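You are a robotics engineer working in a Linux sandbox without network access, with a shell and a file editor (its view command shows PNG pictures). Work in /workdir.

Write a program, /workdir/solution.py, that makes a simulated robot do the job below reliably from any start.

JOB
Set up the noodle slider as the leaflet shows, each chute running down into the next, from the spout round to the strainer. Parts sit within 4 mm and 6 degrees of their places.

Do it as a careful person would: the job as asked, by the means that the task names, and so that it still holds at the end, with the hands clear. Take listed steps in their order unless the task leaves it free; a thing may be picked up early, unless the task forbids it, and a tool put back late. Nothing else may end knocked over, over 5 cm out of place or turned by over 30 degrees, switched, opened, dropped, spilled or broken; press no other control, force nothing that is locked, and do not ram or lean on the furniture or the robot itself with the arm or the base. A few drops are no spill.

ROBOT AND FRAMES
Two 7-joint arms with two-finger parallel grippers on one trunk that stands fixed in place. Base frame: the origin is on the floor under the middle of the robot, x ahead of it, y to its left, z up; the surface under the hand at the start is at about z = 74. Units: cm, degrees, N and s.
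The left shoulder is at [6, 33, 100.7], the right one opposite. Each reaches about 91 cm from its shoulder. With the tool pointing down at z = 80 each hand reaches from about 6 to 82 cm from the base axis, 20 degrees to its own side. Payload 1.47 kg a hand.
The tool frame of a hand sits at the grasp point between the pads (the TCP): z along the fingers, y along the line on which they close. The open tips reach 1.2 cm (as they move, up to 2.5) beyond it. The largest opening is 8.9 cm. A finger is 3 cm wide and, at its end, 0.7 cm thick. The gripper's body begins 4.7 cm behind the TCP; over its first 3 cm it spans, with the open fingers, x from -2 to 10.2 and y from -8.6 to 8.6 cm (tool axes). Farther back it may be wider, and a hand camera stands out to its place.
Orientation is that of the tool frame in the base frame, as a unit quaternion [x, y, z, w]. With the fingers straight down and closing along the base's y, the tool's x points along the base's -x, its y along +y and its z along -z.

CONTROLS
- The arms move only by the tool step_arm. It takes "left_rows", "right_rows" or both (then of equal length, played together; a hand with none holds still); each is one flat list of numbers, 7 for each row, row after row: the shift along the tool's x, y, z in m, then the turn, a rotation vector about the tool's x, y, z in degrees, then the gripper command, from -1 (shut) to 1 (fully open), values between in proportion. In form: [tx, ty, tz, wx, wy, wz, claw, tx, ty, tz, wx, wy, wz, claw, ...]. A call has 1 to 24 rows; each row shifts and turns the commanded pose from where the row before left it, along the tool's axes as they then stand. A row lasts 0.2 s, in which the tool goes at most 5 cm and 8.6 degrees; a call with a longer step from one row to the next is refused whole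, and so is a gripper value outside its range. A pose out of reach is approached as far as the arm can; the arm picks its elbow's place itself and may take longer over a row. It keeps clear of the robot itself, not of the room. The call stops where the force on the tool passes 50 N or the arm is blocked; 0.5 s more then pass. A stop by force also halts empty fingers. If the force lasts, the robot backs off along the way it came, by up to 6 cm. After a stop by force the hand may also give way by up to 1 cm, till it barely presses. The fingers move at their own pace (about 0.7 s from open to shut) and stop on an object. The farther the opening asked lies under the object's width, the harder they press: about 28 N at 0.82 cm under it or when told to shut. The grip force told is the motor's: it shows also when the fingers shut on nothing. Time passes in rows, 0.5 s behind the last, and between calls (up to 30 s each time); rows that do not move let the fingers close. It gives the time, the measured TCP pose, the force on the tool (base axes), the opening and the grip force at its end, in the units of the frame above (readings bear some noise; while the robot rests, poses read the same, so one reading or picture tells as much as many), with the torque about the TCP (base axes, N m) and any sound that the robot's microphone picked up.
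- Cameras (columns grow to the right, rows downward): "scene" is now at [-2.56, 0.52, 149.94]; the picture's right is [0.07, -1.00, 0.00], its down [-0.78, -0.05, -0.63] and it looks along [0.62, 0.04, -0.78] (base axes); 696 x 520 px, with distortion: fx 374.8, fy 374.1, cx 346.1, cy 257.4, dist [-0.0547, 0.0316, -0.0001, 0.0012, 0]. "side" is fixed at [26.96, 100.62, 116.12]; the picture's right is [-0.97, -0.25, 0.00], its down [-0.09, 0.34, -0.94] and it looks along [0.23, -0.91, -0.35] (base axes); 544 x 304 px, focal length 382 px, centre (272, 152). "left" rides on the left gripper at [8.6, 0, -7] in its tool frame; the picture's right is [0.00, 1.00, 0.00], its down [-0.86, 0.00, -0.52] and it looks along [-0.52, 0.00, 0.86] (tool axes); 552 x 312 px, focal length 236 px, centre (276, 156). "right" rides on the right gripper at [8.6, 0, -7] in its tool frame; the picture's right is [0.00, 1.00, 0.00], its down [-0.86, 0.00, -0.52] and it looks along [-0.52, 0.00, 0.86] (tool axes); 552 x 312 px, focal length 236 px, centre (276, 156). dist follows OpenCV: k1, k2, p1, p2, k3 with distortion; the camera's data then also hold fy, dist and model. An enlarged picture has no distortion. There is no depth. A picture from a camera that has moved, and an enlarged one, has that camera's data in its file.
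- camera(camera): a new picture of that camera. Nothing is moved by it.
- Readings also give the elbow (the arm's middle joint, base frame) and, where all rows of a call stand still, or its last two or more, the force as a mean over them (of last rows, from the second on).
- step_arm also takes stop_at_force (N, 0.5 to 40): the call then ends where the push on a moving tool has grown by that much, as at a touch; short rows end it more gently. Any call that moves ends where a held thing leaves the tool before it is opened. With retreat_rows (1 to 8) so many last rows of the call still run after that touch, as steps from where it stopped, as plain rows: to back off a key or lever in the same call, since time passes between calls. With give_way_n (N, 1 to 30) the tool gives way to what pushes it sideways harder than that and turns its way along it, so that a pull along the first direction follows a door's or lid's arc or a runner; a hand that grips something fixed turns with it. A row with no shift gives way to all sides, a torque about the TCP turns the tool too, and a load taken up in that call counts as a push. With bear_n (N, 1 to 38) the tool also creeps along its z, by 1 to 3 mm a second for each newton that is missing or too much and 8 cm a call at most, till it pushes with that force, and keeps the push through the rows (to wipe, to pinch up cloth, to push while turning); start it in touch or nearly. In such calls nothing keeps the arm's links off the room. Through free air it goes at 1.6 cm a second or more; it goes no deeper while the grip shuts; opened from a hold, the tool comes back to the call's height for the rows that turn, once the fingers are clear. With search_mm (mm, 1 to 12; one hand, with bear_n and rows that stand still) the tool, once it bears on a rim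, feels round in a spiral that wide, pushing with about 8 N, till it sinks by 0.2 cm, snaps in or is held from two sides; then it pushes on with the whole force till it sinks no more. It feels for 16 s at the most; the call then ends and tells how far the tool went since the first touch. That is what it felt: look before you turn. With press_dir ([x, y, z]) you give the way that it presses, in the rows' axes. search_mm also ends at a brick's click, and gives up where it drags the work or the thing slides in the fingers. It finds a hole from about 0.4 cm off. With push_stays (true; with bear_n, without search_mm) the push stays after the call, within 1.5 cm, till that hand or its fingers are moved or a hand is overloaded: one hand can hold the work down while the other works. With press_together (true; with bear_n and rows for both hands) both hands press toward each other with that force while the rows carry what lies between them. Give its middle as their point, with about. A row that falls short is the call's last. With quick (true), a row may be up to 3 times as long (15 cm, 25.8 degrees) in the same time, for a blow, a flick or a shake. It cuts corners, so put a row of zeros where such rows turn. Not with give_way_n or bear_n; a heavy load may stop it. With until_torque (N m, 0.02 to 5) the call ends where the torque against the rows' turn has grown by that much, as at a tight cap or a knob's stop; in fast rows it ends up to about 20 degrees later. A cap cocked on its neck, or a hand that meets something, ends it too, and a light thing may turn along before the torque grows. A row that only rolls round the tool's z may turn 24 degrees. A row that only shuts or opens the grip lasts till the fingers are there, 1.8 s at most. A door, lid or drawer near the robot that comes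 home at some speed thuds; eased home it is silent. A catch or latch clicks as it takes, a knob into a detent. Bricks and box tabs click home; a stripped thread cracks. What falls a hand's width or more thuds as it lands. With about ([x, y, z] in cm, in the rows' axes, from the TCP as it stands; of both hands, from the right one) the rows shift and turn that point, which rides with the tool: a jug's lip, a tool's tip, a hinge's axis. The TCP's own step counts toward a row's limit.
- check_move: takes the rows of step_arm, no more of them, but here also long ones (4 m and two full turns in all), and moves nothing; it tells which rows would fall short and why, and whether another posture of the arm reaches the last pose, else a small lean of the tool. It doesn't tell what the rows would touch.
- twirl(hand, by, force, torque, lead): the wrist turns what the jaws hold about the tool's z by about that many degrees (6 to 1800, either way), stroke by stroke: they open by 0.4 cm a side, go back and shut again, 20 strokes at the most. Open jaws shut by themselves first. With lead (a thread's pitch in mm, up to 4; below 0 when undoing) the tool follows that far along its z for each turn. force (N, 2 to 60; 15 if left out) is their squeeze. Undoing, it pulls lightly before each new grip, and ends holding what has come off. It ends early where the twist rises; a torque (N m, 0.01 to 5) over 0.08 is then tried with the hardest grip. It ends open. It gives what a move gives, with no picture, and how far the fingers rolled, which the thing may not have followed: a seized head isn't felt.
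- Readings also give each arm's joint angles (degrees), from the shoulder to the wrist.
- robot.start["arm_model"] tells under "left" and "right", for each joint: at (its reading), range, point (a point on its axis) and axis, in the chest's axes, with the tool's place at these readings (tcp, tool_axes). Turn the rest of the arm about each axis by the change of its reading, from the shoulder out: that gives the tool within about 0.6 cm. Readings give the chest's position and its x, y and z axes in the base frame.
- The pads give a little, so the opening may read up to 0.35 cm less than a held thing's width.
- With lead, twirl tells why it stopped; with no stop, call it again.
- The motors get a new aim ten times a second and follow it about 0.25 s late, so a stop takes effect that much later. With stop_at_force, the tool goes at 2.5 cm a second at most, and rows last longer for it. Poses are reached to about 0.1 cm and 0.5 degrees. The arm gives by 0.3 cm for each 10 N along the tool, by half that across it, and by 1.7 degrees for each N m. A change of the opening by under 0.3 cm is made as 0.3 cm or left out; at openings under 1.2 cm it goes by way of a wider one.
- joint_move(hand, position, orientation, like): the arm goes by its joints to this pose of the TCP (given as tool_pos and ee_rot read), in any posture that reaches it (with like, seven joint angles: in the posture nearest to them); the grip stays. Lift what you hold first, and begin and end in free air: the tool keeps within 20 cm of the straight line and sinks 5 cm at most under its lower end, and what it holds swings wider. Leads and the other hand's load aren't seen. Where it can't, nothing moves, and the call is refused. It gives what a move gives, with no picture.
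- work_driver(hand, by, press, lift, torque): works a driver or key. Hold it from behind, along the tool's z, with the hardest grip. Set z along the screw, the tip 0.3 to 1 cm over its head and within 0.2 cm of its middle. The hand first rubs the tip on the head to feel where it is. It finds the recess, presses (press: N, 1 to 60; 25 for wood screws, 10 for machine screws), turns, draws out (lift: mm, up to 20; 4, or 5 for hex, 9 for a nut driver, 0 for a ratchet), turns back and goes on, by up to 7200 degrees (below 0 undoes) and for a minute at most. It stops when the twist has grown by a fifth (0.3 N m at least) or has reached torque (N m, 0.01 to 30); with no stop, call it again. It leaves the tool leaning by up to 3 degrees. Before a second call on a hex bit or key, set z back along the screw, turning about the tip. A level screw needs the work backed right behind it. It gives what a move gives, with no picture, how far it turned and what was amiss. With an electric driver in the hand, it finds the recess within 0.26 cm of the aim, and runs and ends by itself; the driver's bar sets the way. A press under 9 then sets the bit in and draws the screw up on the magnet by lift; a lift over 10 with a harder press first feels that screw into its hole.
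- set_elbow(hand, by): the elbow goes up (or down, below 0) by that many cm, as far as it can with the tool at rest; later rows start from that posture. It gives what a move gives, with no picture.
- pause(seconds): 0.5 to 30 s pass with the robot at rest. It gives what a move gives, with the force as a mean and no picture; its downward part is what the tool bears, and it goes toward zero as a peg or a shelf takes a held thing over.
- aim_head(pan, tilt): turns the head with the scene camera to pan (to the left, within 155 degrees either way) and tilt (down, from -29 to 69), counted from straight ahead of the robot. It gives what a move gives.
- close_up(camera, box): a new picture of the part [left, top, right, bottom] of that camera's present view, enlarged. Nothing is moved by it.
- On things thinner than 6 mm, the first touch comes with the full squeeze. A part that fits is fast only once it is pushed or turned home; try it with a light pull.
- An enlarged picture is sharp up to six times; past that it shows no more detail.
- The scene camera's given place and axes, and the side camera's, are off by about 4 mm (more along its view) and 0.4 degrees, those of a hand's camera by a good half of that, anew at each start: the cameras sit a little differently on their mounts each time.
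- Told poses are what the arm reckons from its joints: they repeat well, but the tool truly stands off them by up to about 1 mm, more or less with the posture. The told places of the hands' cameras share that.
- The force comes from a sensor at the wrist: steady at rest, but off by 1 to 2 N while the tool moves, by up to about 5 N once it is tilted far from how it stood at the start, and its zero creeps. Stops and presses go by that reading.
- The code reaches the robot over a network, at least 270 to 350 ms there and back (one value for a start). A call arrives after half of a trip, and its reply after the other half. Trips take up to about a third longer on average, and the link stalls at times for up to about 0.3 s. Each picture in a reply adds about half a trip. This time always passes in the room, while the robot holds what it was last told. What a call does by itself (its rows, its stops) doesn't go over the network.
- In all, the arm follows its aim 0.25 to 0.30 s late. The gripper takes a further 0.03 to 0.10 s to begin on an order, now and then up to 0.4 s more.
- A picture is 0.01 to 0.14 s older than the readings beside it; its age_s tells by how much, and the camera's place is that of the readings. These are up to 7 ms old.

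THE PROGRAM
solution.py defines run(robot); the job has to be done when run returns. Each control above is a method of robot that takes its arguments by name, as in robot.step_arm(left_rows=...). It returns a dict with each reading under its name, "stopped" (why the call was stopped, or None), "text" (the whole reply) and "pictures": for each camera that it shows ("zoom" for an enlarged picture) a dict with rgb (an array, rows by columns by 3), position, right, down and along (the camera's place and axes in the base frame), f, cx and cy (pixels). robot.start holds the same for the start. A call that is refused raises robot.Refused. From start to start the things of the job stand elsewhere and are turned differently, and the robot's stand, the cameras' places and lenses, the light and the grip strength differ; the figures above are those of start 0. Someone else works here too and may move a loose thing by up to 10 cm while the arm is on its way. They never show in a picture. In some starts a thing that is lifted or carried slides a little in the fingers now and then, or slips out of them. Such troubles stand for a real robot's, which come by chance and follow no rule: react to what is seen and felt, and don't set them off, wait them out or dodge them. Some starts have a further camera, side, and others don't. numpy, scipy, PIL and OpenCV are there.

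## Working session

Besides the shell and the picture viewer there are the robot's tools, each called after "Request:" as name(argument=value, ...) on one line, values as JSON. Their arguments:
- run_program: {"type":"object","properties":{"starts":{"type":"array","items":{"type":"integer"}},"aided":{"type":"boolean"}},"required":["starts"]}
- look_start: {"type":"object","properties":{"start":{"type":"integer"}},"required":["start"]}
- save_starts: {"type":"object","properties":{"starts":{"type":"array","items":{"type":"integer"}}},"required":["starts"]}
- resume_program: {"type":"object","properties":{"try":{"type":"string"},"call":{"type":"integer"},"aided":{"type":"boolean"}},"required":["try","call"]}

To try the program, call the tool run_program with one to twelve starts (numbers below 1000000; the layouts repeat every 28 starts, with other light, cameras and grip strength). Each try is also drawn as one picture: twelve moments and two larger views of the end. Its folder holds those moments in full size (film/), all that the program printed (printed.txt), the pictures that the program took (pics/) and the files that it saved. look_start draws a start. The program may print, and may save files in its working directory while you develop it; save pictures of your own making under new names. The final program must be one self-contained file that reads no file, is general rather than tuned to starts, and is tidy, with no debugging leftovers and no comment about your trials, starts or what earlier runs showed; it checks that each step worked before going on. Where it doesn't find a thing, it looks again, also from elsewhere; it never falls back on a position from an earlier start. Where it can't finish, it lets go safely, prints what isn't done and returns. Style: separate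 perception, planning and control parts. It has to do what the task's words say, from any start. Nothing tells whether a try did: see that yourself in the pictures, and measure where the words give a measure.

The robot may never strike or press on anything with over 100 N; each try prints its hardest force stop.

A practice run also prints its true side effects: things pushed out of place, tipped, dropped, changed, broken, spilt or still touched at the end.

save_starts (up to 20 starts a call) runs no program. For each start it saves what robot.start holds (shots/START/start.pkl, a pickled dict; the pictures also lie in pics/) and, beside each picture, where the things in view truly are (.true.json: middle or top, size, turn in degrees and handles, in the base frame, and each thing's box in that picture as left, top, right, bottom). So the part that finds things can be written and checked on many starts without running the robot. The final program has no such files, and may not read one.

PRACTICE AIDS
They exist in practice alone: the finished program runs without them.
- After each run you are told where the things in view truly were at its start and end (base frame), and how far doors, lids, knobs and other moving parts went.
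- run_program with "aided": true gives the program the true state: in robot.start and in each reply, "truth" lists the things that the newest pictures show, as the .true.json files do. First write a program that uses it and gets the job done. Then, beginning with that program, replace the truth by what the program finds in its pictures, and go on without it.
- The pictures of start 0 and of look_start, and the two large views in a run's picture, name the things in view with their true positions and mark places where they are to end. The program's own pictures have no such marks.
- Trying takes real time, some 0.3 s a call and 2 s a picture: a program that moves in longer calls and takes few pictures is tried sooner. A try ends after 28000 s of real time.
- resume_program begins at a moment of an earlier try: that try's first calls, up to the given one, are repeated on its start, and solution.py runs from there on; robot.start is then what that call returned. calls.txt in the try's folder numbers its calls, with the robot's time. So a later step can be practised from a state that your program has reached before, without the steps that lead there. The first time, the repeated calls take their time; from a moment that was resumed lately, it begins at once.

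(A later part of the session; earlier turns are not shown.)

View /workdir/tmp/m1.png

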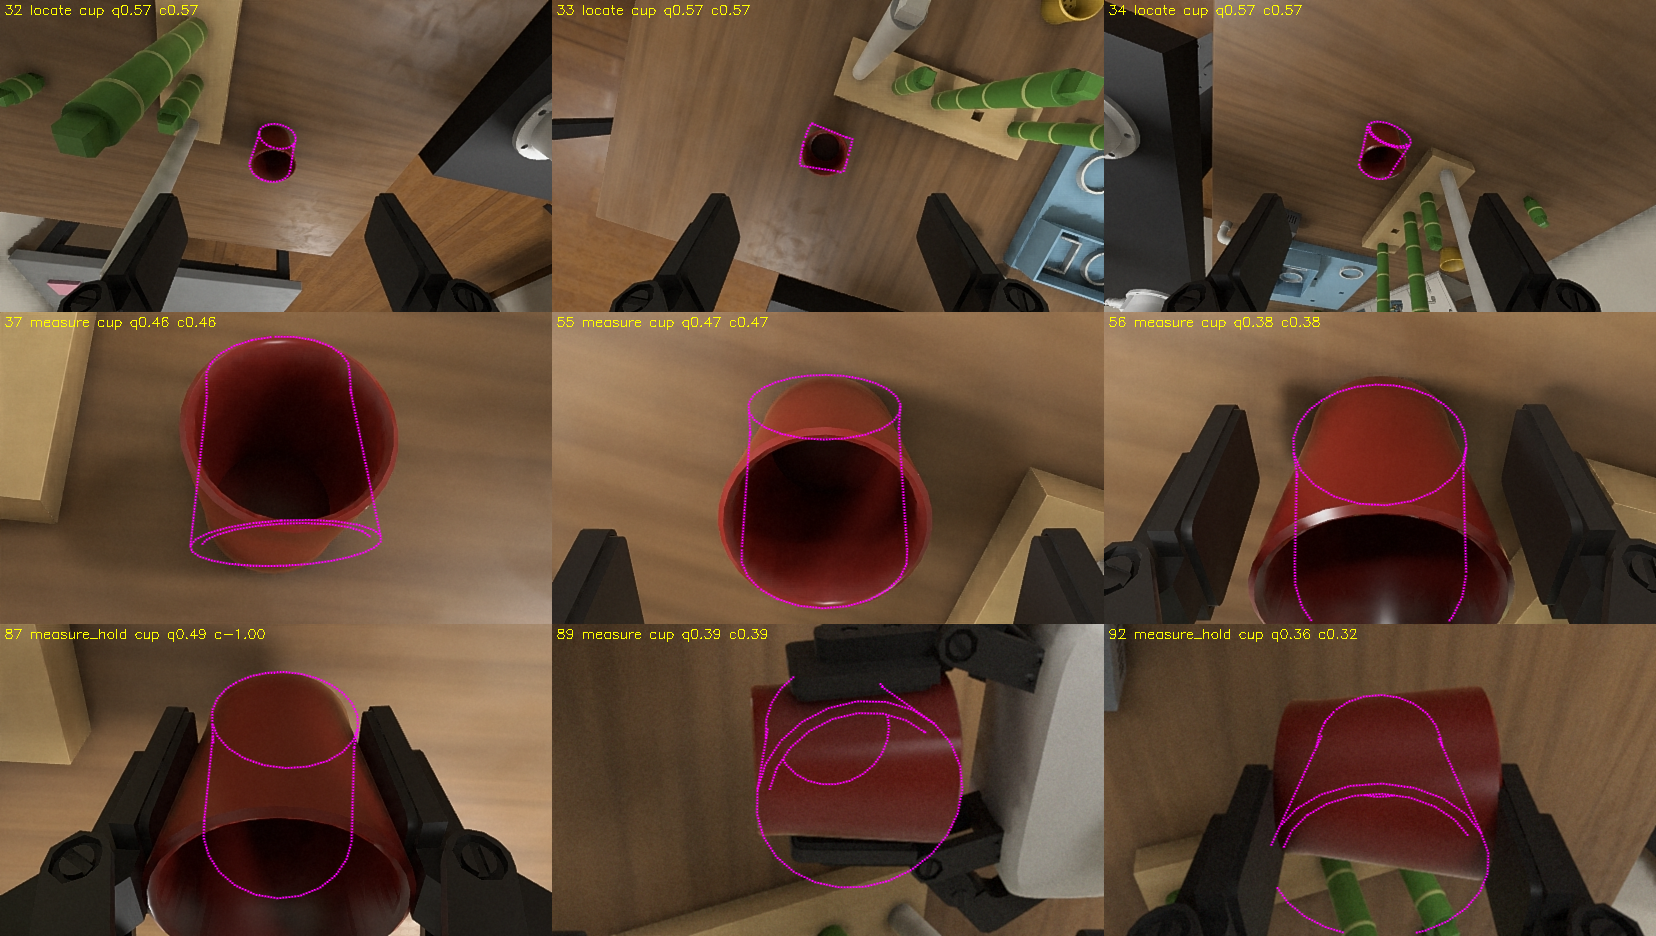

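```bash
cd /workdir && wc -l src/* && cat src/00_head* src/10_geometry* src/25_parts*
```

```text
    20 src/00_head.py
   181 src/10_geometry.py
   138 src/20_models.py
   173 src/25_parts.py
   345 src/30_perception.py
   143 src/35_eyes.py
   176 src/38_scene.py
   431 src/40_planning.py
   175 src/50_control.py
   367 src/60_job.py
  2149 total
"""Sets up the noodle slider as its leaflet shows.

Sections: geometry, part models, perception, planning, control, the job.
Lengths are in cm, angles in degrees, poses are 4 x 4 matrices in the base frame.
"""
import heapq
import itertools
from collections import Counter
from contextlib import suppress
from dataclasses import dataclass, field
from functools import cache, cached_property, partial
from operator import attrgetter, itemgetter

import cv2
import numpy as np
from scipy.linalg import eigvalsh
from scipy.ndimage import gaussian_filter1d
from scipy.optimize import least_squares
from scipy.spatial.transform import Rotation


# ------------------------------------------------------------------ geometry

X, Y, Z = np.eye(3)


def unit(v):
    v = np.asarray(v, float)
    return v / np.maximum(np.linalg.norm(v, axis=-1, keepdims=True), 1e-12)


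def make_pose(position=(0, 0, 0), rotation=None):
    pose = np.eye(4)
    pose[:3, 3] = position
    if rotation is not None:
        pose[:3, :3] = rotation
    return pose


def shift(x=0.0, y=0.0, z=0.0):
    return make_pose((x, y, z))


def turn(axis, degrees=1.0):
    """The pose that turns by the rotation vector axis * degrees."""
    return make_pose(rotation=cv2.Rodrigues(np.radians(degrees) * np.asarray(axis, float))[0])


def pointing(start, end):
    """A pose at the one point with its z towards the other."""
    return make_pose(start, Rotation.align_vectors([np.subtract(end, start)], [Z])[0].as_matrix())


def invert(pose):
    return make_pose(-pose[:3, :3].T @ pose[:3, 3], pose[:3, :3].T)


def apply(pose, points):
    return np.asarray(points, float) @ pose[:3, :3].T + pose[:3, 3]


def rotation_vector(pose):
    return np.degrees(Rotation.from_matrix(pose[:3, :3]).as_rotvec())


def angle_between(a, b):
    cosine = (np.sum(a[:3, :3] * b[:3, :3]) - 1) / 2
    return np.degrees(np.arccos(np.clip(cosine, -1, 1)))


def distance_between(a, b):
    return np.linalg.norm(a[:3, 3] - b[:3, 3])


def heading(vector):
    return np.degrees(np.arctan2(vector[1], vector[0]))


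def tilt_of(pose):
    return np.degrees(np.arccos(np.clip(pose[2, 2], -1, 1)))


def wrap(degrees, period=360.0):
    return (degrees + period / 2) % period - period / 2


def nudged(pose, change, pivot=(0, 0, 0)):
    """The pose shifted by change[:3] and turned by change[3:] about its own point pivot."""
    centre = apply(pose, pivot)
    return shift(*(centre + change[:3])) @ turn(change[3:]) @ shift(*-centre) @ pose


class Shape:
    """A triangle mesh with a colour on each face, made of closed pieces."""

    def __init__(self, pieces):
        corners, faces, colours, self.hulls = [], [], [], []
        for piece_corners, piece_faces, piece_colours in pieces:
            faces.append(piece_faces + sum(map(len, corners)))
            corners.append(piece_corners)
            colours += piece_colours
            self.hulls.append(piece_corners)
        self.corners, self.faces = np.vstack(corners), np.vstack(faces)
        self.colours = np.array(colours)
        a, b, c = self.corners[self.faces].transpose(1, 0, 2)
        self.normals = unit(np.cross(b - a, c - a))
        self.offsets = np.sum(self.normals * a, axis=1)
        self.low, self.high = self.corners.min(0), self.corners.max(0)
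        self.centre = (self.low + self.high) / 2
        self.radius = np.linalg.norm(self.corners - self.centre, axis=1).max()
        self._find_edges()

    def _find_edges(self):
        owner = {(f[i], f[(i + 1) % 3]): k for k, f in enumerate(self.faces.tolist()) for i in range(3)}
        table = np.array([(a, b, k, owner[b, a]) for (a, b), k in owner.items() if a < b])
        bend = np.sum(self.normals[table[:, 2]] * self.normals[table[:, 3]], axis=1)
        painted = self.colours[table[:, 2]] != self.colours[table[:, 3]]
        keep = (bend < 0.9995) | painted
        self.edges, self.edge_faces = table[keep, :2], table[keep, 2:]
        self.creases = ((bend < 0.75) | painted)[keep]

    @cached_property
    def cloud(self):
        """Points all over the surface, closer together on small shapes."""
        spacing = np.clip(self.radius / 22, 0.45, 1.5)
        points = []
        for triangle in self.corners[self.faces]:
            count = int(np.ptp(triangle, axis=0).max() / spacing * 1.5) + 1
            a, b = np.nonzero(np.add.outer(np.arange(count + 1), np.arange(count + 1)) <= count)
            points.append(np.column_stack([a, b, count - a - b]) / count @ triangle)
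        points = np.vstack(points)
        points = points[np.argsort(-points[:, 2], kind="stable")]
        return points[np.unique(np.round(points / spacing), axis=0, return_index=True)[1]]

    @cached_property
    def samples(self):
        """A few points spread evenly over the surface, and the faces that they lie on."""
        triangles, random = self.corners[self.faces], np.random.default_rng(0)
        areas = np.cumsum(np.linalg.norm(np.cross(*(triangles[:, 1:] - triangles[:, :1]).transpose(1, 0, 2)), axis=1))
        faces = np.searchsorted(areas, (np.arange(160) + 0.5) / 160 * areas[-1])
        return np.einsum("nk,nki->ni", random.dirichlet(np.ones(3), len(faces)), triangles[faces]), faces

    def bottom(self, pose):
        return apply(pose, self.corners)[:, 2].min()

    def turned(self, pose, rotation):
        """The pose with the shape turned about its own middle."""
        return pose @ shift(*self.centre) @ rotation @ shift(*-self.centre)

    @cached_property
    def boxes(self):
        return np.array([(hull.min(0), hull.max(0)) for hull in self.hulls])


def loft(rings, colours, closed=False):
    """A piece through a row of convex outlines; colours go by band and by side of the outline."""
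    rings = np.asarray(rings, float)
    count, sides = rings.shape[:2]
    bands = count if closed else count - 1
    paint = np.broadcast_to(colours, (bands, sides))
    faces, face_colours = [], []
    for k, i in itertools.product(range(bands), range(sides)):
        here, there, j = k * sides, (k + 1) % count * sides, (i + 1) % sides
        faces += [(here + i, here + j, there + j), (here + i, there + j, there + i)]
        face_colours += [paint[k, i]] * 2
    if not closed:
        last = (count - 1) * sides
        for i in range(1, sides - 1):
            faces += [(0, i + 1, i), (last, last + i, last + i + 1)]
            face_colours += [paint[0, 0], paint[-1, 0]]
    corners, faces = rings.reshape(-1, 3), np.array(faces)
    if np.linalg.det(corners[faces]).sum() < 0:
        faces = faces[:, ::-1]
    return corners, faces, face_colours


def circle(radius, z, sides=24):
    angles = np.arange(sides) * 2 * np.pi / sides
    return np.column_stack([radius * np.cos(angles), radius * np.sin(angles), np.full(sides, z)])


def rectangle(half_x, half_y, z):
    return np.array([[half_x, half_y, z], [-half_x, half_y, z], [-half_x, -half_y, z], [half_x, -half_y, z]])


def lathe(profile, colours, closed=False):
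    return loft([circle(r, z) for r, z in profile], np.reshape(colours, (-1, 1)), closed)


def squared(profile, colours, closed=False):
    return loft([rectangle(h, h, z) for h, z in profile], np.reshape(colours, (-1, 1)), closed)


def block(low, high, colour):
    (x0, y0, z0), (x1, y1, z1) = low, high
    return loft([[(x1, y1, z), (x0, y1, z), (x0, y0, z), (x1, y0, z)] for z in (z0, z1)], colour)


def moved(piece, pose):
    return apply(pose, piece[0]), piece[1], piece[2]



DOWN = make_pose(rotation=np.diag([-1.0, 1.0, -1.0]))
LEANS = (0, 12, -12, 24, -24, 36, -36, 48, -48)


@dataclass(eq=False)
class Grasp:
    pose: np.ndarray      # the tool in the part's frame
    width: float          # of the part between the pads
    cost: float = 0.0
    family: tuple = None  # the same for grasps that differ only by a symmetry of the part


def grasps_at(point, width, depth, headings, period=360, leans=LEANS, cost=0.0):
    """Grasps from above whose finger tips pass the point by depth, leaning about the closing line.
    A lean towards the camera's side costs extra, since the part is then seen edge-on."""
    back = shift(z=depth - finger_reach(width))
    return [Grasp(shift(*point) @ turn(Z, yaw) @ turn(Y, lean) @ DOWN @ back, width,
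                  cost + (lean < -15) + (lean < -30), (point, yaw % period, lean)) for yaw in headings for lean in leans]


def pinches_in(frames, width, depth, cost=0.0):
    """Grasps that come down a frame's z and close along its y; the fingers' foremost corner passes its origin by depth."""
    poses = [(turn(Z, yaw) @ turn(Y, lean) @ DOWN @ shift(z=depth - finger_reach(width) - 1.55 * abs(np.sin(np.radians(lean)))), lean)
             for yaw in (0, 180) for lean in (0, 15, -15, 30, -30)]
    return [Grasp(frame @ pose, width, cost + abs(lean) / 20) for frame in frames for pose, lean in poses]


def frames_round(z, step, roll=0):
    """Frames on the axis of a part that face out to all sides; unrolled, their x lies along the axis."""
    return [shift(z=z) @ turn(Z, yaw) @ turn(Y, 90) @ turn(Z, roll) for yaw in np.arange(0, 360, step)]


@dataclass(eq=False)
class Kind:
    shape: Shape
    turns: int = 1                                    # how often it repeats in a turn about its z
    headings: range = (0,)                            # the turns in which it is searched for
    lookalikes: tuple = (0,)                          # turns about its middle that look much the same
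    grasps: list = field(default_factory=list)        # with which it can be mounted
    pinches: list = field(default_factory=list)       # with which it can be picked up however it lies
    marks: list = field(default_factory=list)         # (point, radius): where its pose shows best
    entry: float = PEG_LENGTH                         # how high it is held up where it misses its seat
    play: float = 0.17                                # how far off it may come down and still go in
    twists: tuple = (0,)                              # the turns in which it is tried on its seat
    credible: float = 0.5                             # the least credit at which it counts as found

    @property
    def lift(self):
        """How high it is carried off its place, and over its seat."""
        return self.entry + 2.5

    def symmetries(self):
        return [turn(Z, 360 * k / self.turns) for k in range(self.turns)]

    def nearest(self, pose, other):
        """Of the poses that are the same as this one by symmetry, the nearest to the other."""
        return min((pose @ symmetry for symmetry in self.symmetries()), key=lambda same: angle_between(same, other))

    def alike(self, pose):
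        return [self.shape.turned(pose, turn(Z, angle)) for angle in self.lookalikes]


def rod_kind(length, radius, colour, nodes=0):
    grasps = [grasp for hold, cost in ([(1.3, 0)] if length > 7 else [(1.0, 0), (0.6, 2)]) for grasp in
              grasps_at((0, 0, length - PEG_LENGTH - hold), 2 * radius, hold, np.arange(0, 360, 22.5), 90, cost=cost)]
    end = min(length / 7, 2)
    pinches = [pinch for z in np.linspace(end, length - end, int(length / 2.2) + 3)
               for pinch in pinches_in(frames_round(z, 7.5), 2 * radius, radius - 0.42, abs(z / length - 0.35) * 4 + 4 * (z > length - 3.9))]
    if length < 7:
        pinches += pinches_in(frames_round(length / 2, 15, 90), length, 0.6, 5)
    marks = [((0, 0, length - 1.5), 2.6), ((0, 0, 1.5), 2.6)] if length > 7 else [((0, 0, length / 2), 3.6)]
    return Kind(rod_shape(length, radius, colour, nodes), 4, (0,), (0, 30, 60), grasps, pinches, marks, twists=(0, 4, -4))


def bowl_kind(height, colour, hold, girth):
    """girth is its width a little over the waist."""
    grasps = grasps_at((0, 0, height), 5.5, hold, range(0, 360, 15), 15)
    from_below = [shift(z=1.3) @ turn(Z, yaw) @ turn(Y, 180) for yaw in range(0, 180, 15)]
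    pinches = pinches_in(from_below + frames_round(1.3, 15), girth, 0.9) + pinches_in(frames_round(height / 2, 15, 90), height, -0.8, 3)
    return Kind(bowl_shape(height, colour), 24, (0,), (0,), grasps, pinches, [((0, 0, height / 2), 4.6)], 0.42, 0.1)


def pump_kind():
    ends = [shift(z=2) @ turn(Z, yaw) @ turn(Y, side) for yaw in (0, 90) for side in (0, 180)]
    pinches = pinches_in(ends + frames_round(2, 90), 4.4, -0.2) + pinches_in(frames_round(2, 90, 90), 4.0, -0.2)
    return Kind(pump_shape(), 4, range(0, 90, 15), (0,), grasps_at((0, 0, PUMP_HEIGHT - 0.8), 4.4, 0.6, range(0, 360, 90), 90),
                pinches, [((0, 0, 2.5), 4.4)], RIM_HEIGHT, 0.08)


def chute_kind():
    """It is picked up across the trough from above, below or an end, by one wall, by its socket or by its closed end."""
    rims = [shift(z=CHUTE_LEVEL) @ turn(Y, CHUTE_SLOPE) @ shift(x) for x in (-5, -2.5, 2.5, 5)]
    walls = [rim @ turn(X, -11 * side) @ shift(y=1.95 * side) for rim in rims for side in (1, -1)]
    pinches = (pinches_in(rims, 4.2, 1.5) + pinches_in([rim @ turn(Y, 180) for rim in rims], 4.14, -0.4, 1.0) +
               pinches_in(walls, 0.33, 0.4, 1.5) + pinches_in(frames_round(-0.55, 90)[1::2], 2.38, 0.1) +
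               pinches_in([turn(Z, yaw) @ turn(Y, 180) for yaw in (0, 90)], 2.38, 1.15) +
               pinches_in([rims[0] @ shift(-1.8, 0, -1.02) @ turn(X, side) for side in (90, -90)], 2.05, 0.8, 1.5) +
               pinches_in([rims[k] @ shift(2.7 * end, 0, -0.8) @ turn(Y, 90 * end) for k, end in ((0, -1), (-1, 1))], 4.2, 2.5, 1.0))
    return Kind(chute_shape(), 1, range(0, 360, 15), (0, 180), grasps_at((0, 0, CHUTE_LEVEL), 4.2, 1.6, (0, 180)),
                pinches, [((-4.2, 0, 3.8), 4.6), ((4.2, 0, 2.8), 4.6)])


def spout_kind():
    """It is picked up by its tube."""
    grasps = grasps_at((0, 0, 1.7), 2.22, 0.9, (0, 180)) + grasps_at((0, 0, 2.2), 2.22, 0.5, (0, 180), leans=(24, -24, 36, -36))
    pinches = pinches_in([shift(4.3, 0, 3.25) @ turn(X, roll) for roll in range(-100, 101, 10)], 1.42, 0.45)
    return Kind(spout_shape(), 1, range(0, 360, 15), (0, 180), grasps, pinches, [((0.6, 0, 2), 3.2), ((6.6, 0, 2), 3.2)])


BASE = Kind(base_shape(), 1, range(0, 360, 10), (0, 180))
HOLDER = Kind(holder_shape(), 2, range(0, 180, 10), credible=0.3)
LEAFLET = Kind(leaflet_shape(), 1, range(-140, -39, 5))
CARTON = Kind(carton_shape(), 2, range(0, 180, 10), credible=0.4)
PILLARS = [rod_kind(length, 1.1, GREEN, k + 1) for k, length in enumerate(PILLAR_LENGTHS)]
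RISER = rod_kind(RISER_LENGTH, 0.95, WHITE)
RODS = [*PILLARS, RISER]
CUP, STRAINER = bowl_kind(5.42, RED, 1.6, 4.9), bowl_kind(3.02, YELLOW, 0.75, 5.3)
PUMP, CHUTE, SPOUT = pump_kind(), chute_kind(), spout_kind()


@dataclass(eq=False)
class Thing:
    name: str
    kind: Kind
    pose: np.ndarray = None       # as last seen
    step: "Step" = None           # the step by which it is mounted
    lost: bool = True
    astray: bool = False          # it is lost and may well have fallen over
    held_by: "Arm" = None

    @property
    def body(self):
        return self.kind.shape, self.pose

    @property
    def centre(self):
        return apply(self.pose, self.kind.shape.centre)

    @property
    def stands(self):
        return not (self.astray or self.held_by) and tilt_of(self.pose) < 3


@dataclass(eq=False)
class Step:
    name: str
    kind: Kind
    seat: np.ndarray              # the part's place on its carrier
    carrier: "Step" = None        # None stands for the base
    sags: tuple = (np.eye(4),)    # how its own weight may tip it in the play of the pegs; best the first way

    @property
    def place(self):
        """The part's place on the base."""
        return self.seat if self.carrier is None else self.carrier.place @ self.seat


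def leaflet_steps():
    """Cup, strainer and pump, the pillars, the chutes from the lowest up, the riser, the spout."""
    sunk = shift(z=-PEG_LENGTH)
    pump = Step("pump", PUMP, PUMP_SEAT)
    pillars = [Step(f"{size} pillar", kind, hole @ sunk)
               for size, kind, hole in zip(("shortest", "short", "tall", "tallest"), PILLARS, PILLAR_HOLES)]
    chutes = [Step(f"chute on the {pillar.name}", CHUTE, shift(z=length) @ sunk @ turn(Z, 180), pillar)
              for pillar, length in zip(pillars, PILLAR_LENGTHS)]
    riser = Step("riser pipe", RISER, shift(z=PUMP_HEIGHT) @ sunk, pump)
    spout = Step("spout", SPOUT, shift(z=RISER_LENGTH) @ sunk, riser,
                 tuple(shift(0.7, y, 0.08) @ turn(Y, 5) @ turn(X, -3 * y) for y in (0, 0.6, -0.6)))
    return [Step("dipping cup", CUP, CUP_SEAT), Step("strainer", STRAINER, STRAINER_SEAT), pump,
            pillars[0], *pillars[:0:-1], *chutes, riser, spout]
```

```bash
cd /workdir && cat src/60_job.py
```

```text
# ------------------------------------------------------------------- the job

PARKING = {side: shift(30, y, 112) @ turn(Z, 180) @ DOWN for side, y in (("left", 53), ("right", -53))}
HEAD_PANS, HEAD_TILT = (3.0, 18.0, -14.0), 52.0
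ATTEMPTS = 8


def poke_rounds(kind):
    """Twists and offsets at which to try a part on its seat: the aim itself, then a sunflower pattern round it."""
    offsets = [0.55 * kind.play * np.sqrt(k) * turn(Z, 137.5 * k)[:3, 0] for k in range(42 if kind.play < 0.12 else 14)]
    return [(0, offsets[:1])] + [(twist, offsets[k:k + 7]) for k in range(0, len(offsets), 7) for twist in kind.twists]


class Job:
    def __init__(self, robot):
        self.link = Link(robot)
        self.arms = {side: Arm(self.link, side) for side in SHOULDERS}
        self.eyes = Eyes(self.link, self.arms)
        self.scene = Scene(leaflet_steps())
        self.calibrated = False
        self.plan = None                  # under way
        self.failed = []                  # the reaches of plans that were broken off
        self.setbacks = Counter()         # by step

    # Getting about

    def partner(self, arm):
        return next(other for other in self.arms.values() if other is not arm)

    def obstacles(self, arm=None, but=None):
        """All that stands about but one thing and, for an arm, the other arm with what that holds."""
        bodies, level = [thing.body for thing in self.scene.placed(but)], self.scene.table
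        if arm:
            other = self.partner(arm)
            bodies += [*limb_bodies(other.side, other.pose), (HAND_SHAPE, other.pose), *other.bodies[:1 if other.thing is but else 2]]
        return Obstacles(bodies, min(level, but.kind.shape.bottom(but.pose)) if but else level)

    def route(self, arm, goal):
        way = arm.side, arm.pose, goal, arm.load, self.obstacles(arm)
        route = plan_route(*way) or plan_route(*way, caution=0.3)
        if route is None:
            raise Trouble(f"the {arm.side} hand has no clear way")
        return route

    def travel(self, arm, goal):
        arm.move(*self.route(arm, goal))
        arm.raise_elbow()

    def park(self, arm):
        if distance_between(arm.pose, PARKING[arm.side]) > 2:
            arm.raise_elbow()
            arm.move(*self.route(arm, PARKING[arm.side]))
            if arm.twisted:
                arm.jump(PARKING[arm.side])

    # Looking

    def scene_views(self):
        middle = np.array([50, 0, TABLE + 3]) if self.scene.base.pose is None else self.scene.base.centre
        return [self.eyes.view("scene")] + [self.eyes.view_of("scene", middle + (3, y, 0), 25) for y in (-32, 5, 38)]

    def survey(self):
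        """Looks over the table with the hands out of the way, and with the head turned too if something is lost."""
        for arm in self.arms.values():
            self.park(arm)
        for pan in HEAD_PANS:
            self.link.call("aim_head", pan=pan, tilt=HEAD_TILT)
            self.scene.update(self.scene_views())
            if not any(thing.lost and not thing.astray for thing in (self.scene.base, *self.scene.parts)):
                break
        if self.scene.base.lost:
            raise Trouble("the base is nowhere to be seen")

    def search(self, part):
        """Looks for a lost part with the hands: where the head sees something like it, where it was, and then all over."""
        self.link.call("aim_head", pan=HEAD_PANS[0], tilt=HEAD_TILT)
        last = self.scene.base.centre if part.pose is None else part.centre
        lookouts = [np.array([x, y, self.scene.table]) for x in (38, 62) for y in (-48, -24, 0, 24, 48)]
        lookouts.sort(key=lambda point: np.linalg.norm(point - last))
        visited = []
        for point in self.scene.traces_of(part, self.scene_views()[1:]) + [last] + lookouts:
            if part.lost and all(np.linalg.norm(point - other) > 8 for other in visited):
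                visited.append(point)
                if views := self.views_round(point):
                    self.scene.locate(part, views)
        for arm in self.arms.values():
            self.park(arm)

    def views_round(self, point):
        """Views of the point from three sides, by the hand that gets at it best."""
        obstacles, sides = self.obstacles(), sorted(SHOULDERS, key=lambda side: np.linalg.norm(point - SHOULDERS[side]))
        options = [(side, plan_viewpoints(side, point, distance, 3, obstacles)) for distance in (30, 38) for side in sides]
        side, tools = max(options, key=lambda option: len(option[1]))
        arm, views = self.arms[side], []
        self.park(self.partner(arm))
        arm.opening = FULL_OPENING
        for tool in tools:
            with suppress(Trouble):
                self.travel(arm, tool)
                views.append(self.eyes.view(side))
        return views

    def calibrate(self):
        """Finds the errors of the cameras' mounts and colours, and the table's height, from views of the base."""
        base, poses = self.scene.base, []
        others = self.scene.bodies(base)
        for side, arm in self.arms.items():
            views, fits = [], []
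            for tool in plan_viewpoints(side, base.centre, 31, 4, self.obstacles()):
                self.travel(arm, tool)
                view = self.eyes.view(side)
                fit = fit_pose([view], BASE.shape, base.pose, (0.7, 0.7, 0.5, 0.6, 0.6, 1), others)
                if fit.quality > 0.6:
                    views.append(view)
                    fits.append(fit)
            if len(fits) < 2:
                raise Trouble("the base doesn't show well")
            poses.append(self.eyes.calibrate(side, views, fits, upright(base.pose), (1, 1, 0.15, 0.03, 0.03, 2), (0.3, 0.3)))
            self.park(arm)
        self.scene.rebase(upright(np.mean(poses, axis=0)))
        self.eyes.view("scene")
        view = self.eyes.view_of("scene", base.centre, 15)
        fit = fit_pose([view], BASE.shape, base.pose, (0.8, 0.8, 0.8, 0.6, 0.6, 1), others)
        if fit.quality > 0.6:
            self.eyes.calibrate("scene", [view], [fit], base.pose, np.full(6, 0.01), (0.5, 0.45))
        self.calibrated = True

    def measure(self, arm, thing, guesses, spread):
        return self.scene.measure(thing, self.eyes.views_of(arm.side, thing.kind, guesses[0]), guesses, spread)

    def measure_hold(self, arm):
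        """Sees how the held part sits in the fingers; tells whether it showed."""
        views = self.eyes.views_of(arm.side, arm.thing.kind, arm.pose @ arm.hold)
        hold = self.scene.measure_hold(arm.thing.kind, views, self.eyes.tool_in(arm.side, views[0]), arm.hold)
        if hold is not None:
            arm.hold = hold
        arm.thing.pose = arm.pose @ arm.hold
        return hold is not None

    def measure_seat(self, step, setting):
        """Looks at the step's seat from two sides, with the empty hand turned as it will set the part in."""
        arm, carrier = self.arms[setting.side], self.scene.carrier_of(step)
        seat = apply(self.scene.place_of(step), (0, 0, step.kind.entry / 2))
        corners = apply(carrier.pose, carrier.kind.shape.corners)
        landmarks = corners[np.linalg.norm(corners - seat, axis=1) < 3.8]
        nearby = [thing.body for thing in self.scene.placed() if np.linalg.norm(thing.centre - seat) < 22]
        arm.opening, views = 1.5, []
        glances = plan_glances(arm.side, setting.above, arm.opening, landmarks, self.obstacles(), nearby)
        for tool in sorted(glances, key=lambda tool: distance_between(tool, arm.pose)):
            self.travel(arm, tool)
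            views.append(self.eyes.view_of(arm.side, seat, 4.5))
        if not self.scene.measure_seat(step, views, seat):
            raise Trouble(f"the seat for the {step.name} isn't where it should be")

    # Choosing how

    def bias(self, reach):
        """Reaches like those that failed cost more, and so do changes to the plan that is under way."""
        cost = 0.5 * sum(map(reach.resembles, self.failed))
        if self.plan:
            planned = self.plan.taking if isinstance(reach, Taking) else self.plan.setting
            cost += angle_between(reach.tool, planned.tool) / 60 + 3 * (reach.side != planned.side)
        return cost

    def planner(self, part, step):
        return Planner(self.scene, part, self.scene.base.pose @ step.place, self.obstacles(but=part), self.bias)

    def make_plan(self, parts, step):
        """Plans for the first of the parts that one hand can bring to the step's place, or else two."""
        planners = [self.planner(part, step) for part in parts]
        for way, planner in itertools.product((Planner.direct, Planner.by_handover), planners):
            if plan := way(planner):
                self.plan = plan
                return plan
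        raise Trouble("no grasp takes the part to its place")

    # Moving parts

    def approach(self, taking, revise):
        """Brings the hand before the part and looks at it from there, till revise() gives a taking from about there."""
        thing = taking.thing
        for look in range(5):
            arm, hover = self.arms[taking.side], taking.tool @ shift(z=-HOVER)
            if not thing.held_by:
                self.park(self.partner(arm))
            arm.opening = taking.room[1]
            if look and distance_between(hover, arm.pose) < 2 and angle_between(hover, arm.pose) < 12:
                arm.move(hover)
                return taking
            self.travel(arm, hover)
            spread = (0.35, 0.35, 0.12, 0.3, 0.3, 10) if thing.stands else (0.4, 0.4, 0.4, 3, 3, 10)
            if not self.measure(arm, thing, [thing.pose] if look or thing.held_by else thing.kind.alike(thing.pose), spread):
                raise Trouble(f"the {thing.name} isn't where it should be")
            taking = revise()
        raise Trouble(f"the {thing.name} doesn't stay in its place")

    def take(self, taking, revise):
        """Grips the part and gives the arm that holds it."""
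        taking = self.approach(taking, revise)
        arm, thing = self.arms[taking.side], taking.thing
        if arm.feel(taking.tool, force=6, pace=0.5):
            if distance_between(arm.pose, taking.tool) > 0.5:
                raise Trouble(f"the fingers met something before the {thing.name}")
            arm.slide(-0.2 * arm.pose[:3, 2], pace=0.2)
        elif self.measure(arm, thing, [thing.pose], (0.2, 0.2, 0.1, 0.3, 0.3, 2) if thing.stands else (0.2, 0.2, 0.2, 1.5, 1.5, 3)):
            if distance_between(arm.pose, thing.pose @ taking.grasp.pose) > 0.08:
                arm.move(thing.pose @ taking.grasp.pose)
        elif thing.stands:
            raise Trouble(f"the {thing.name} is no longer between the fingers")
        arm.grip(thing, taking.grasp.width)
        thing.lost = False
        return arm

    def hand_over(self, giver, step):
        """Passes the held part to the other hand, in a grasp with which that can set it in."""
        thing, taker = giver.thing, self.partner(giver)
        self.measure_hold(giver)
        handover = self.planner(thing, step).handover(giver.side, Grasp(invert(giver.hold), giver.girth))
        if handover is None:
            raise Trouble(f"the {taker.side} hand can't take over the {thing.name}")
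        self.plan.setting = handover.setting
        self.travel(giver, handover.pose @ invert(giver.hold))
        self.measure_hold(giver)

        def taking():
            reach = Taking(taker.side, thing, handover.grasp, thing.pose @ handover.grasp.pose, self.obstacles(taker, thing))
            if reach.cost == np.inf:
                raise Trouble(f"the {taker.side} hand has no room at the {thing.name}")
            return reach

        self.take(taking(), taking)
        self.let_go(giver)
        self.park(giver)
        return taker

    def set_in(self, arm, goal):
        """Brings the held part to the goal, from straight above; where it doesn't go in, it feels round."""
        kind, name = arm.thing.kind, arm.thing.name
        self.measure_hold(arm)
        self.travel(arm, shift(z=kind.lift) @ goal @ invert(arm.hold))
        for number, (twist, offsets) in enumerate(poke_rounds(kind)):
            if not self.measure_hold(arm) and number > 1:
                raise Trouble(f"the {name} doesn't show well in the fingers")
            tool = goal @ turn(Z, twist) @ invert(arm.hold)
            if self.obstacles().least_gap(arm.side, [tool], Load(arm.width)) < 0.01:
                raise Trouble(f"the fingers have no room to set the {name} in")
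            if arm.insert(tool, offsets):
                self.measure_hold(arm)
                if arm.thing.pose[2, 3] < goal[2, 3] + 0.5 and tilt_of(invert(goal) @ arm.thing.pose) < 3.5:
                    return
                arm.slide((kind.entry + 1.0) * Z, pace=0.4)
        raise Trouble(f"the {name} doesn't go in")

    def let_go(self, arm):
        """Opens the fingers as far as there is room, draws the hand back and gives the thing that it held."""
        thing, obstacles = arm.part_with(), self.obstacles(arm)
        openings = arm.width + np.array([1.6, 1.0, 0.6, 0.4])
        arm.set_opening(max(openings, key=lambda opening: min(obstacles.hand_gap(arm.pose, opening), 0.3)))
        arm.move(arm.pose @ shift(z=-2.5), arm.pose @ shift(z=-HOVER), pace=1.2)
        return thing

    def mount(self, step):
        parts = rank_parts(self.scene, step)
        if not parts:
            self.setbacks[step] += 2
            raise Trouble("the part is nowhere to be seen")
        part = self.make_plan(parts, step).taking.thing
        self.measure_seat(step, self.plan.setting)
        arm = self.take(self.plan.taking, lambda: self.make_plan([part], step).taking)
        arm.move(shift(z=part.kind.lift) @ arm.pose, pace=0.8)
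        if arm.side != self.plan.setting.side:
            arm = self.hand_over(arm, step)
        goal = part.kind.nearest(self.scene.place_of(step), self.plan.setting.tool @ arm.hold)
        self.set_in(arm, goal)
        if tilt_of(step.sags[0]) > 1:
            # Eased most of the way into its sag, it doesn't tip over with a jolt.
            arm.move(poses_between(arm.side, arm.pose, part.pose @ step.sags[0] @ invert(arm.hold), [0.8])[0], pace=0.2)
        self.let_go(arm)
        if not self.measure(arm, part, [goal @ sag for sag in step.sags], (0.25, 0.25, 0.3, 1.5, 1.5, 3)):
            raise Trouble(f"the {part.name} doesn't show in its place")
        if not self.scene.sits_right(step, part.pose):
            raise Trouble(f"the {part.name} doesn't sit right")
        part.pose, part.step, part.astray = part.kind.nearest(part.pose, self.scene.base.pose @ step.place), step, False

    # Setbacks

    def back_off(self, arm):
        """Frees an empty hand from what it was at, and parks it."""
        if distance_between(arm.pose, PARKING[arm.side]) > 2:
            if arm.opening < arm.width + 0.2:
                arm.set_opening(arm.width + 1.0)
            if self.obstacles(arm).least_gap(arm.side, [arm.pose], arm.load) < 2:
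                arm.slide(-4 * arm.pose[:3, 2], pace=1.2)
            self.park(arm)

    def put_down(self, arm):
        """Leaves the held part in a resting place or, failing that, on whatever is under the hand."""
        thing = arm.thing
        arm.slide(thing.kind.lift * Z, pace=0.8)
        self.measure_hold(arm)
        grasp, obstacles = Grasp(invert(arm.hold), arm.girth), self.obstacles(arm)
        places = (place for place in resting_places(self.scene, thing, arm.origin)
                  if any(s.side == arm.side and s.cost < np.inf for s in Setting.options(thing, place, [grasp], obstacles)))
        for place in itertools.islice(places, 2):
            with suppress(Trouble):
                self.set_in(arm, place)
                self.let_go(arm)
            if arm.thing is None:
                return
        arm.feel(shift(z=self.scene.table - thing.kind.shape.bottom(arm.pose @ arm.hold)) @ arm.pose, force=4, pace=0.5)
        self.let_go(arm)
        thing.lost = thing.astray = True

    def recover(self):
        """Ends whatever was under way, with both hands empty and parked."""
        for arm in sorted(self.arms.values(), key=lambda arm: arm.thing is not None):
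            with suppress(Trouble):
                if arm.thing:
                    self.put_down(arm)
            with suppress(Trouble):
                if arm.thing is None:
                    self.back_off(arm)

    # From start to end

    def prepare(self):
        for arm in self.arms.values():
            arm.slide(max(107 - arm.pose[2, 3], 0) * Z, pace=3)
            arm.jump(PARKING[arm.side])
        self.survey()
        self.calibrate()

    def assemble(self):
        """Takes the steps in their order, looking over the table before each and after the last."""
        step = self.scene.steps[0]
        for _ in range(3 * len(self.scene.steps) + ATTEMPTS):
            self.plan = None
            try:
                if not self.calibrated:
                    self.prepare()
                self.survey()
                for part in self.scene.parts:
                    if part.lost:
                        self.search(part)
                if not self.scene.undone():
                    return
                step = self.scene.undone()[0]
                self.mount(step)
            except Trouble as trouble:
                print(f"At the {step.name}: {trouble}.")
                self.setbacks[step] += 1
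                self.failed += [self.plan.taking, self.plan.setting] if self.plan else []
                for part in self.scene.parts:
                    part.astray |= part.lost and self.setbacks[step] > 1
                self.recover()
                if self.setbacks[step] >= ATTEMPTS:
                    return


def run(robot):
    job = Job(robot)
    job.assemble()
    job.recover()
    undone = ", ".join(step.name for step in job.scene.undone())
    print(f"Not done: {undone}." if undone else "The noodle slider is set up.")
```

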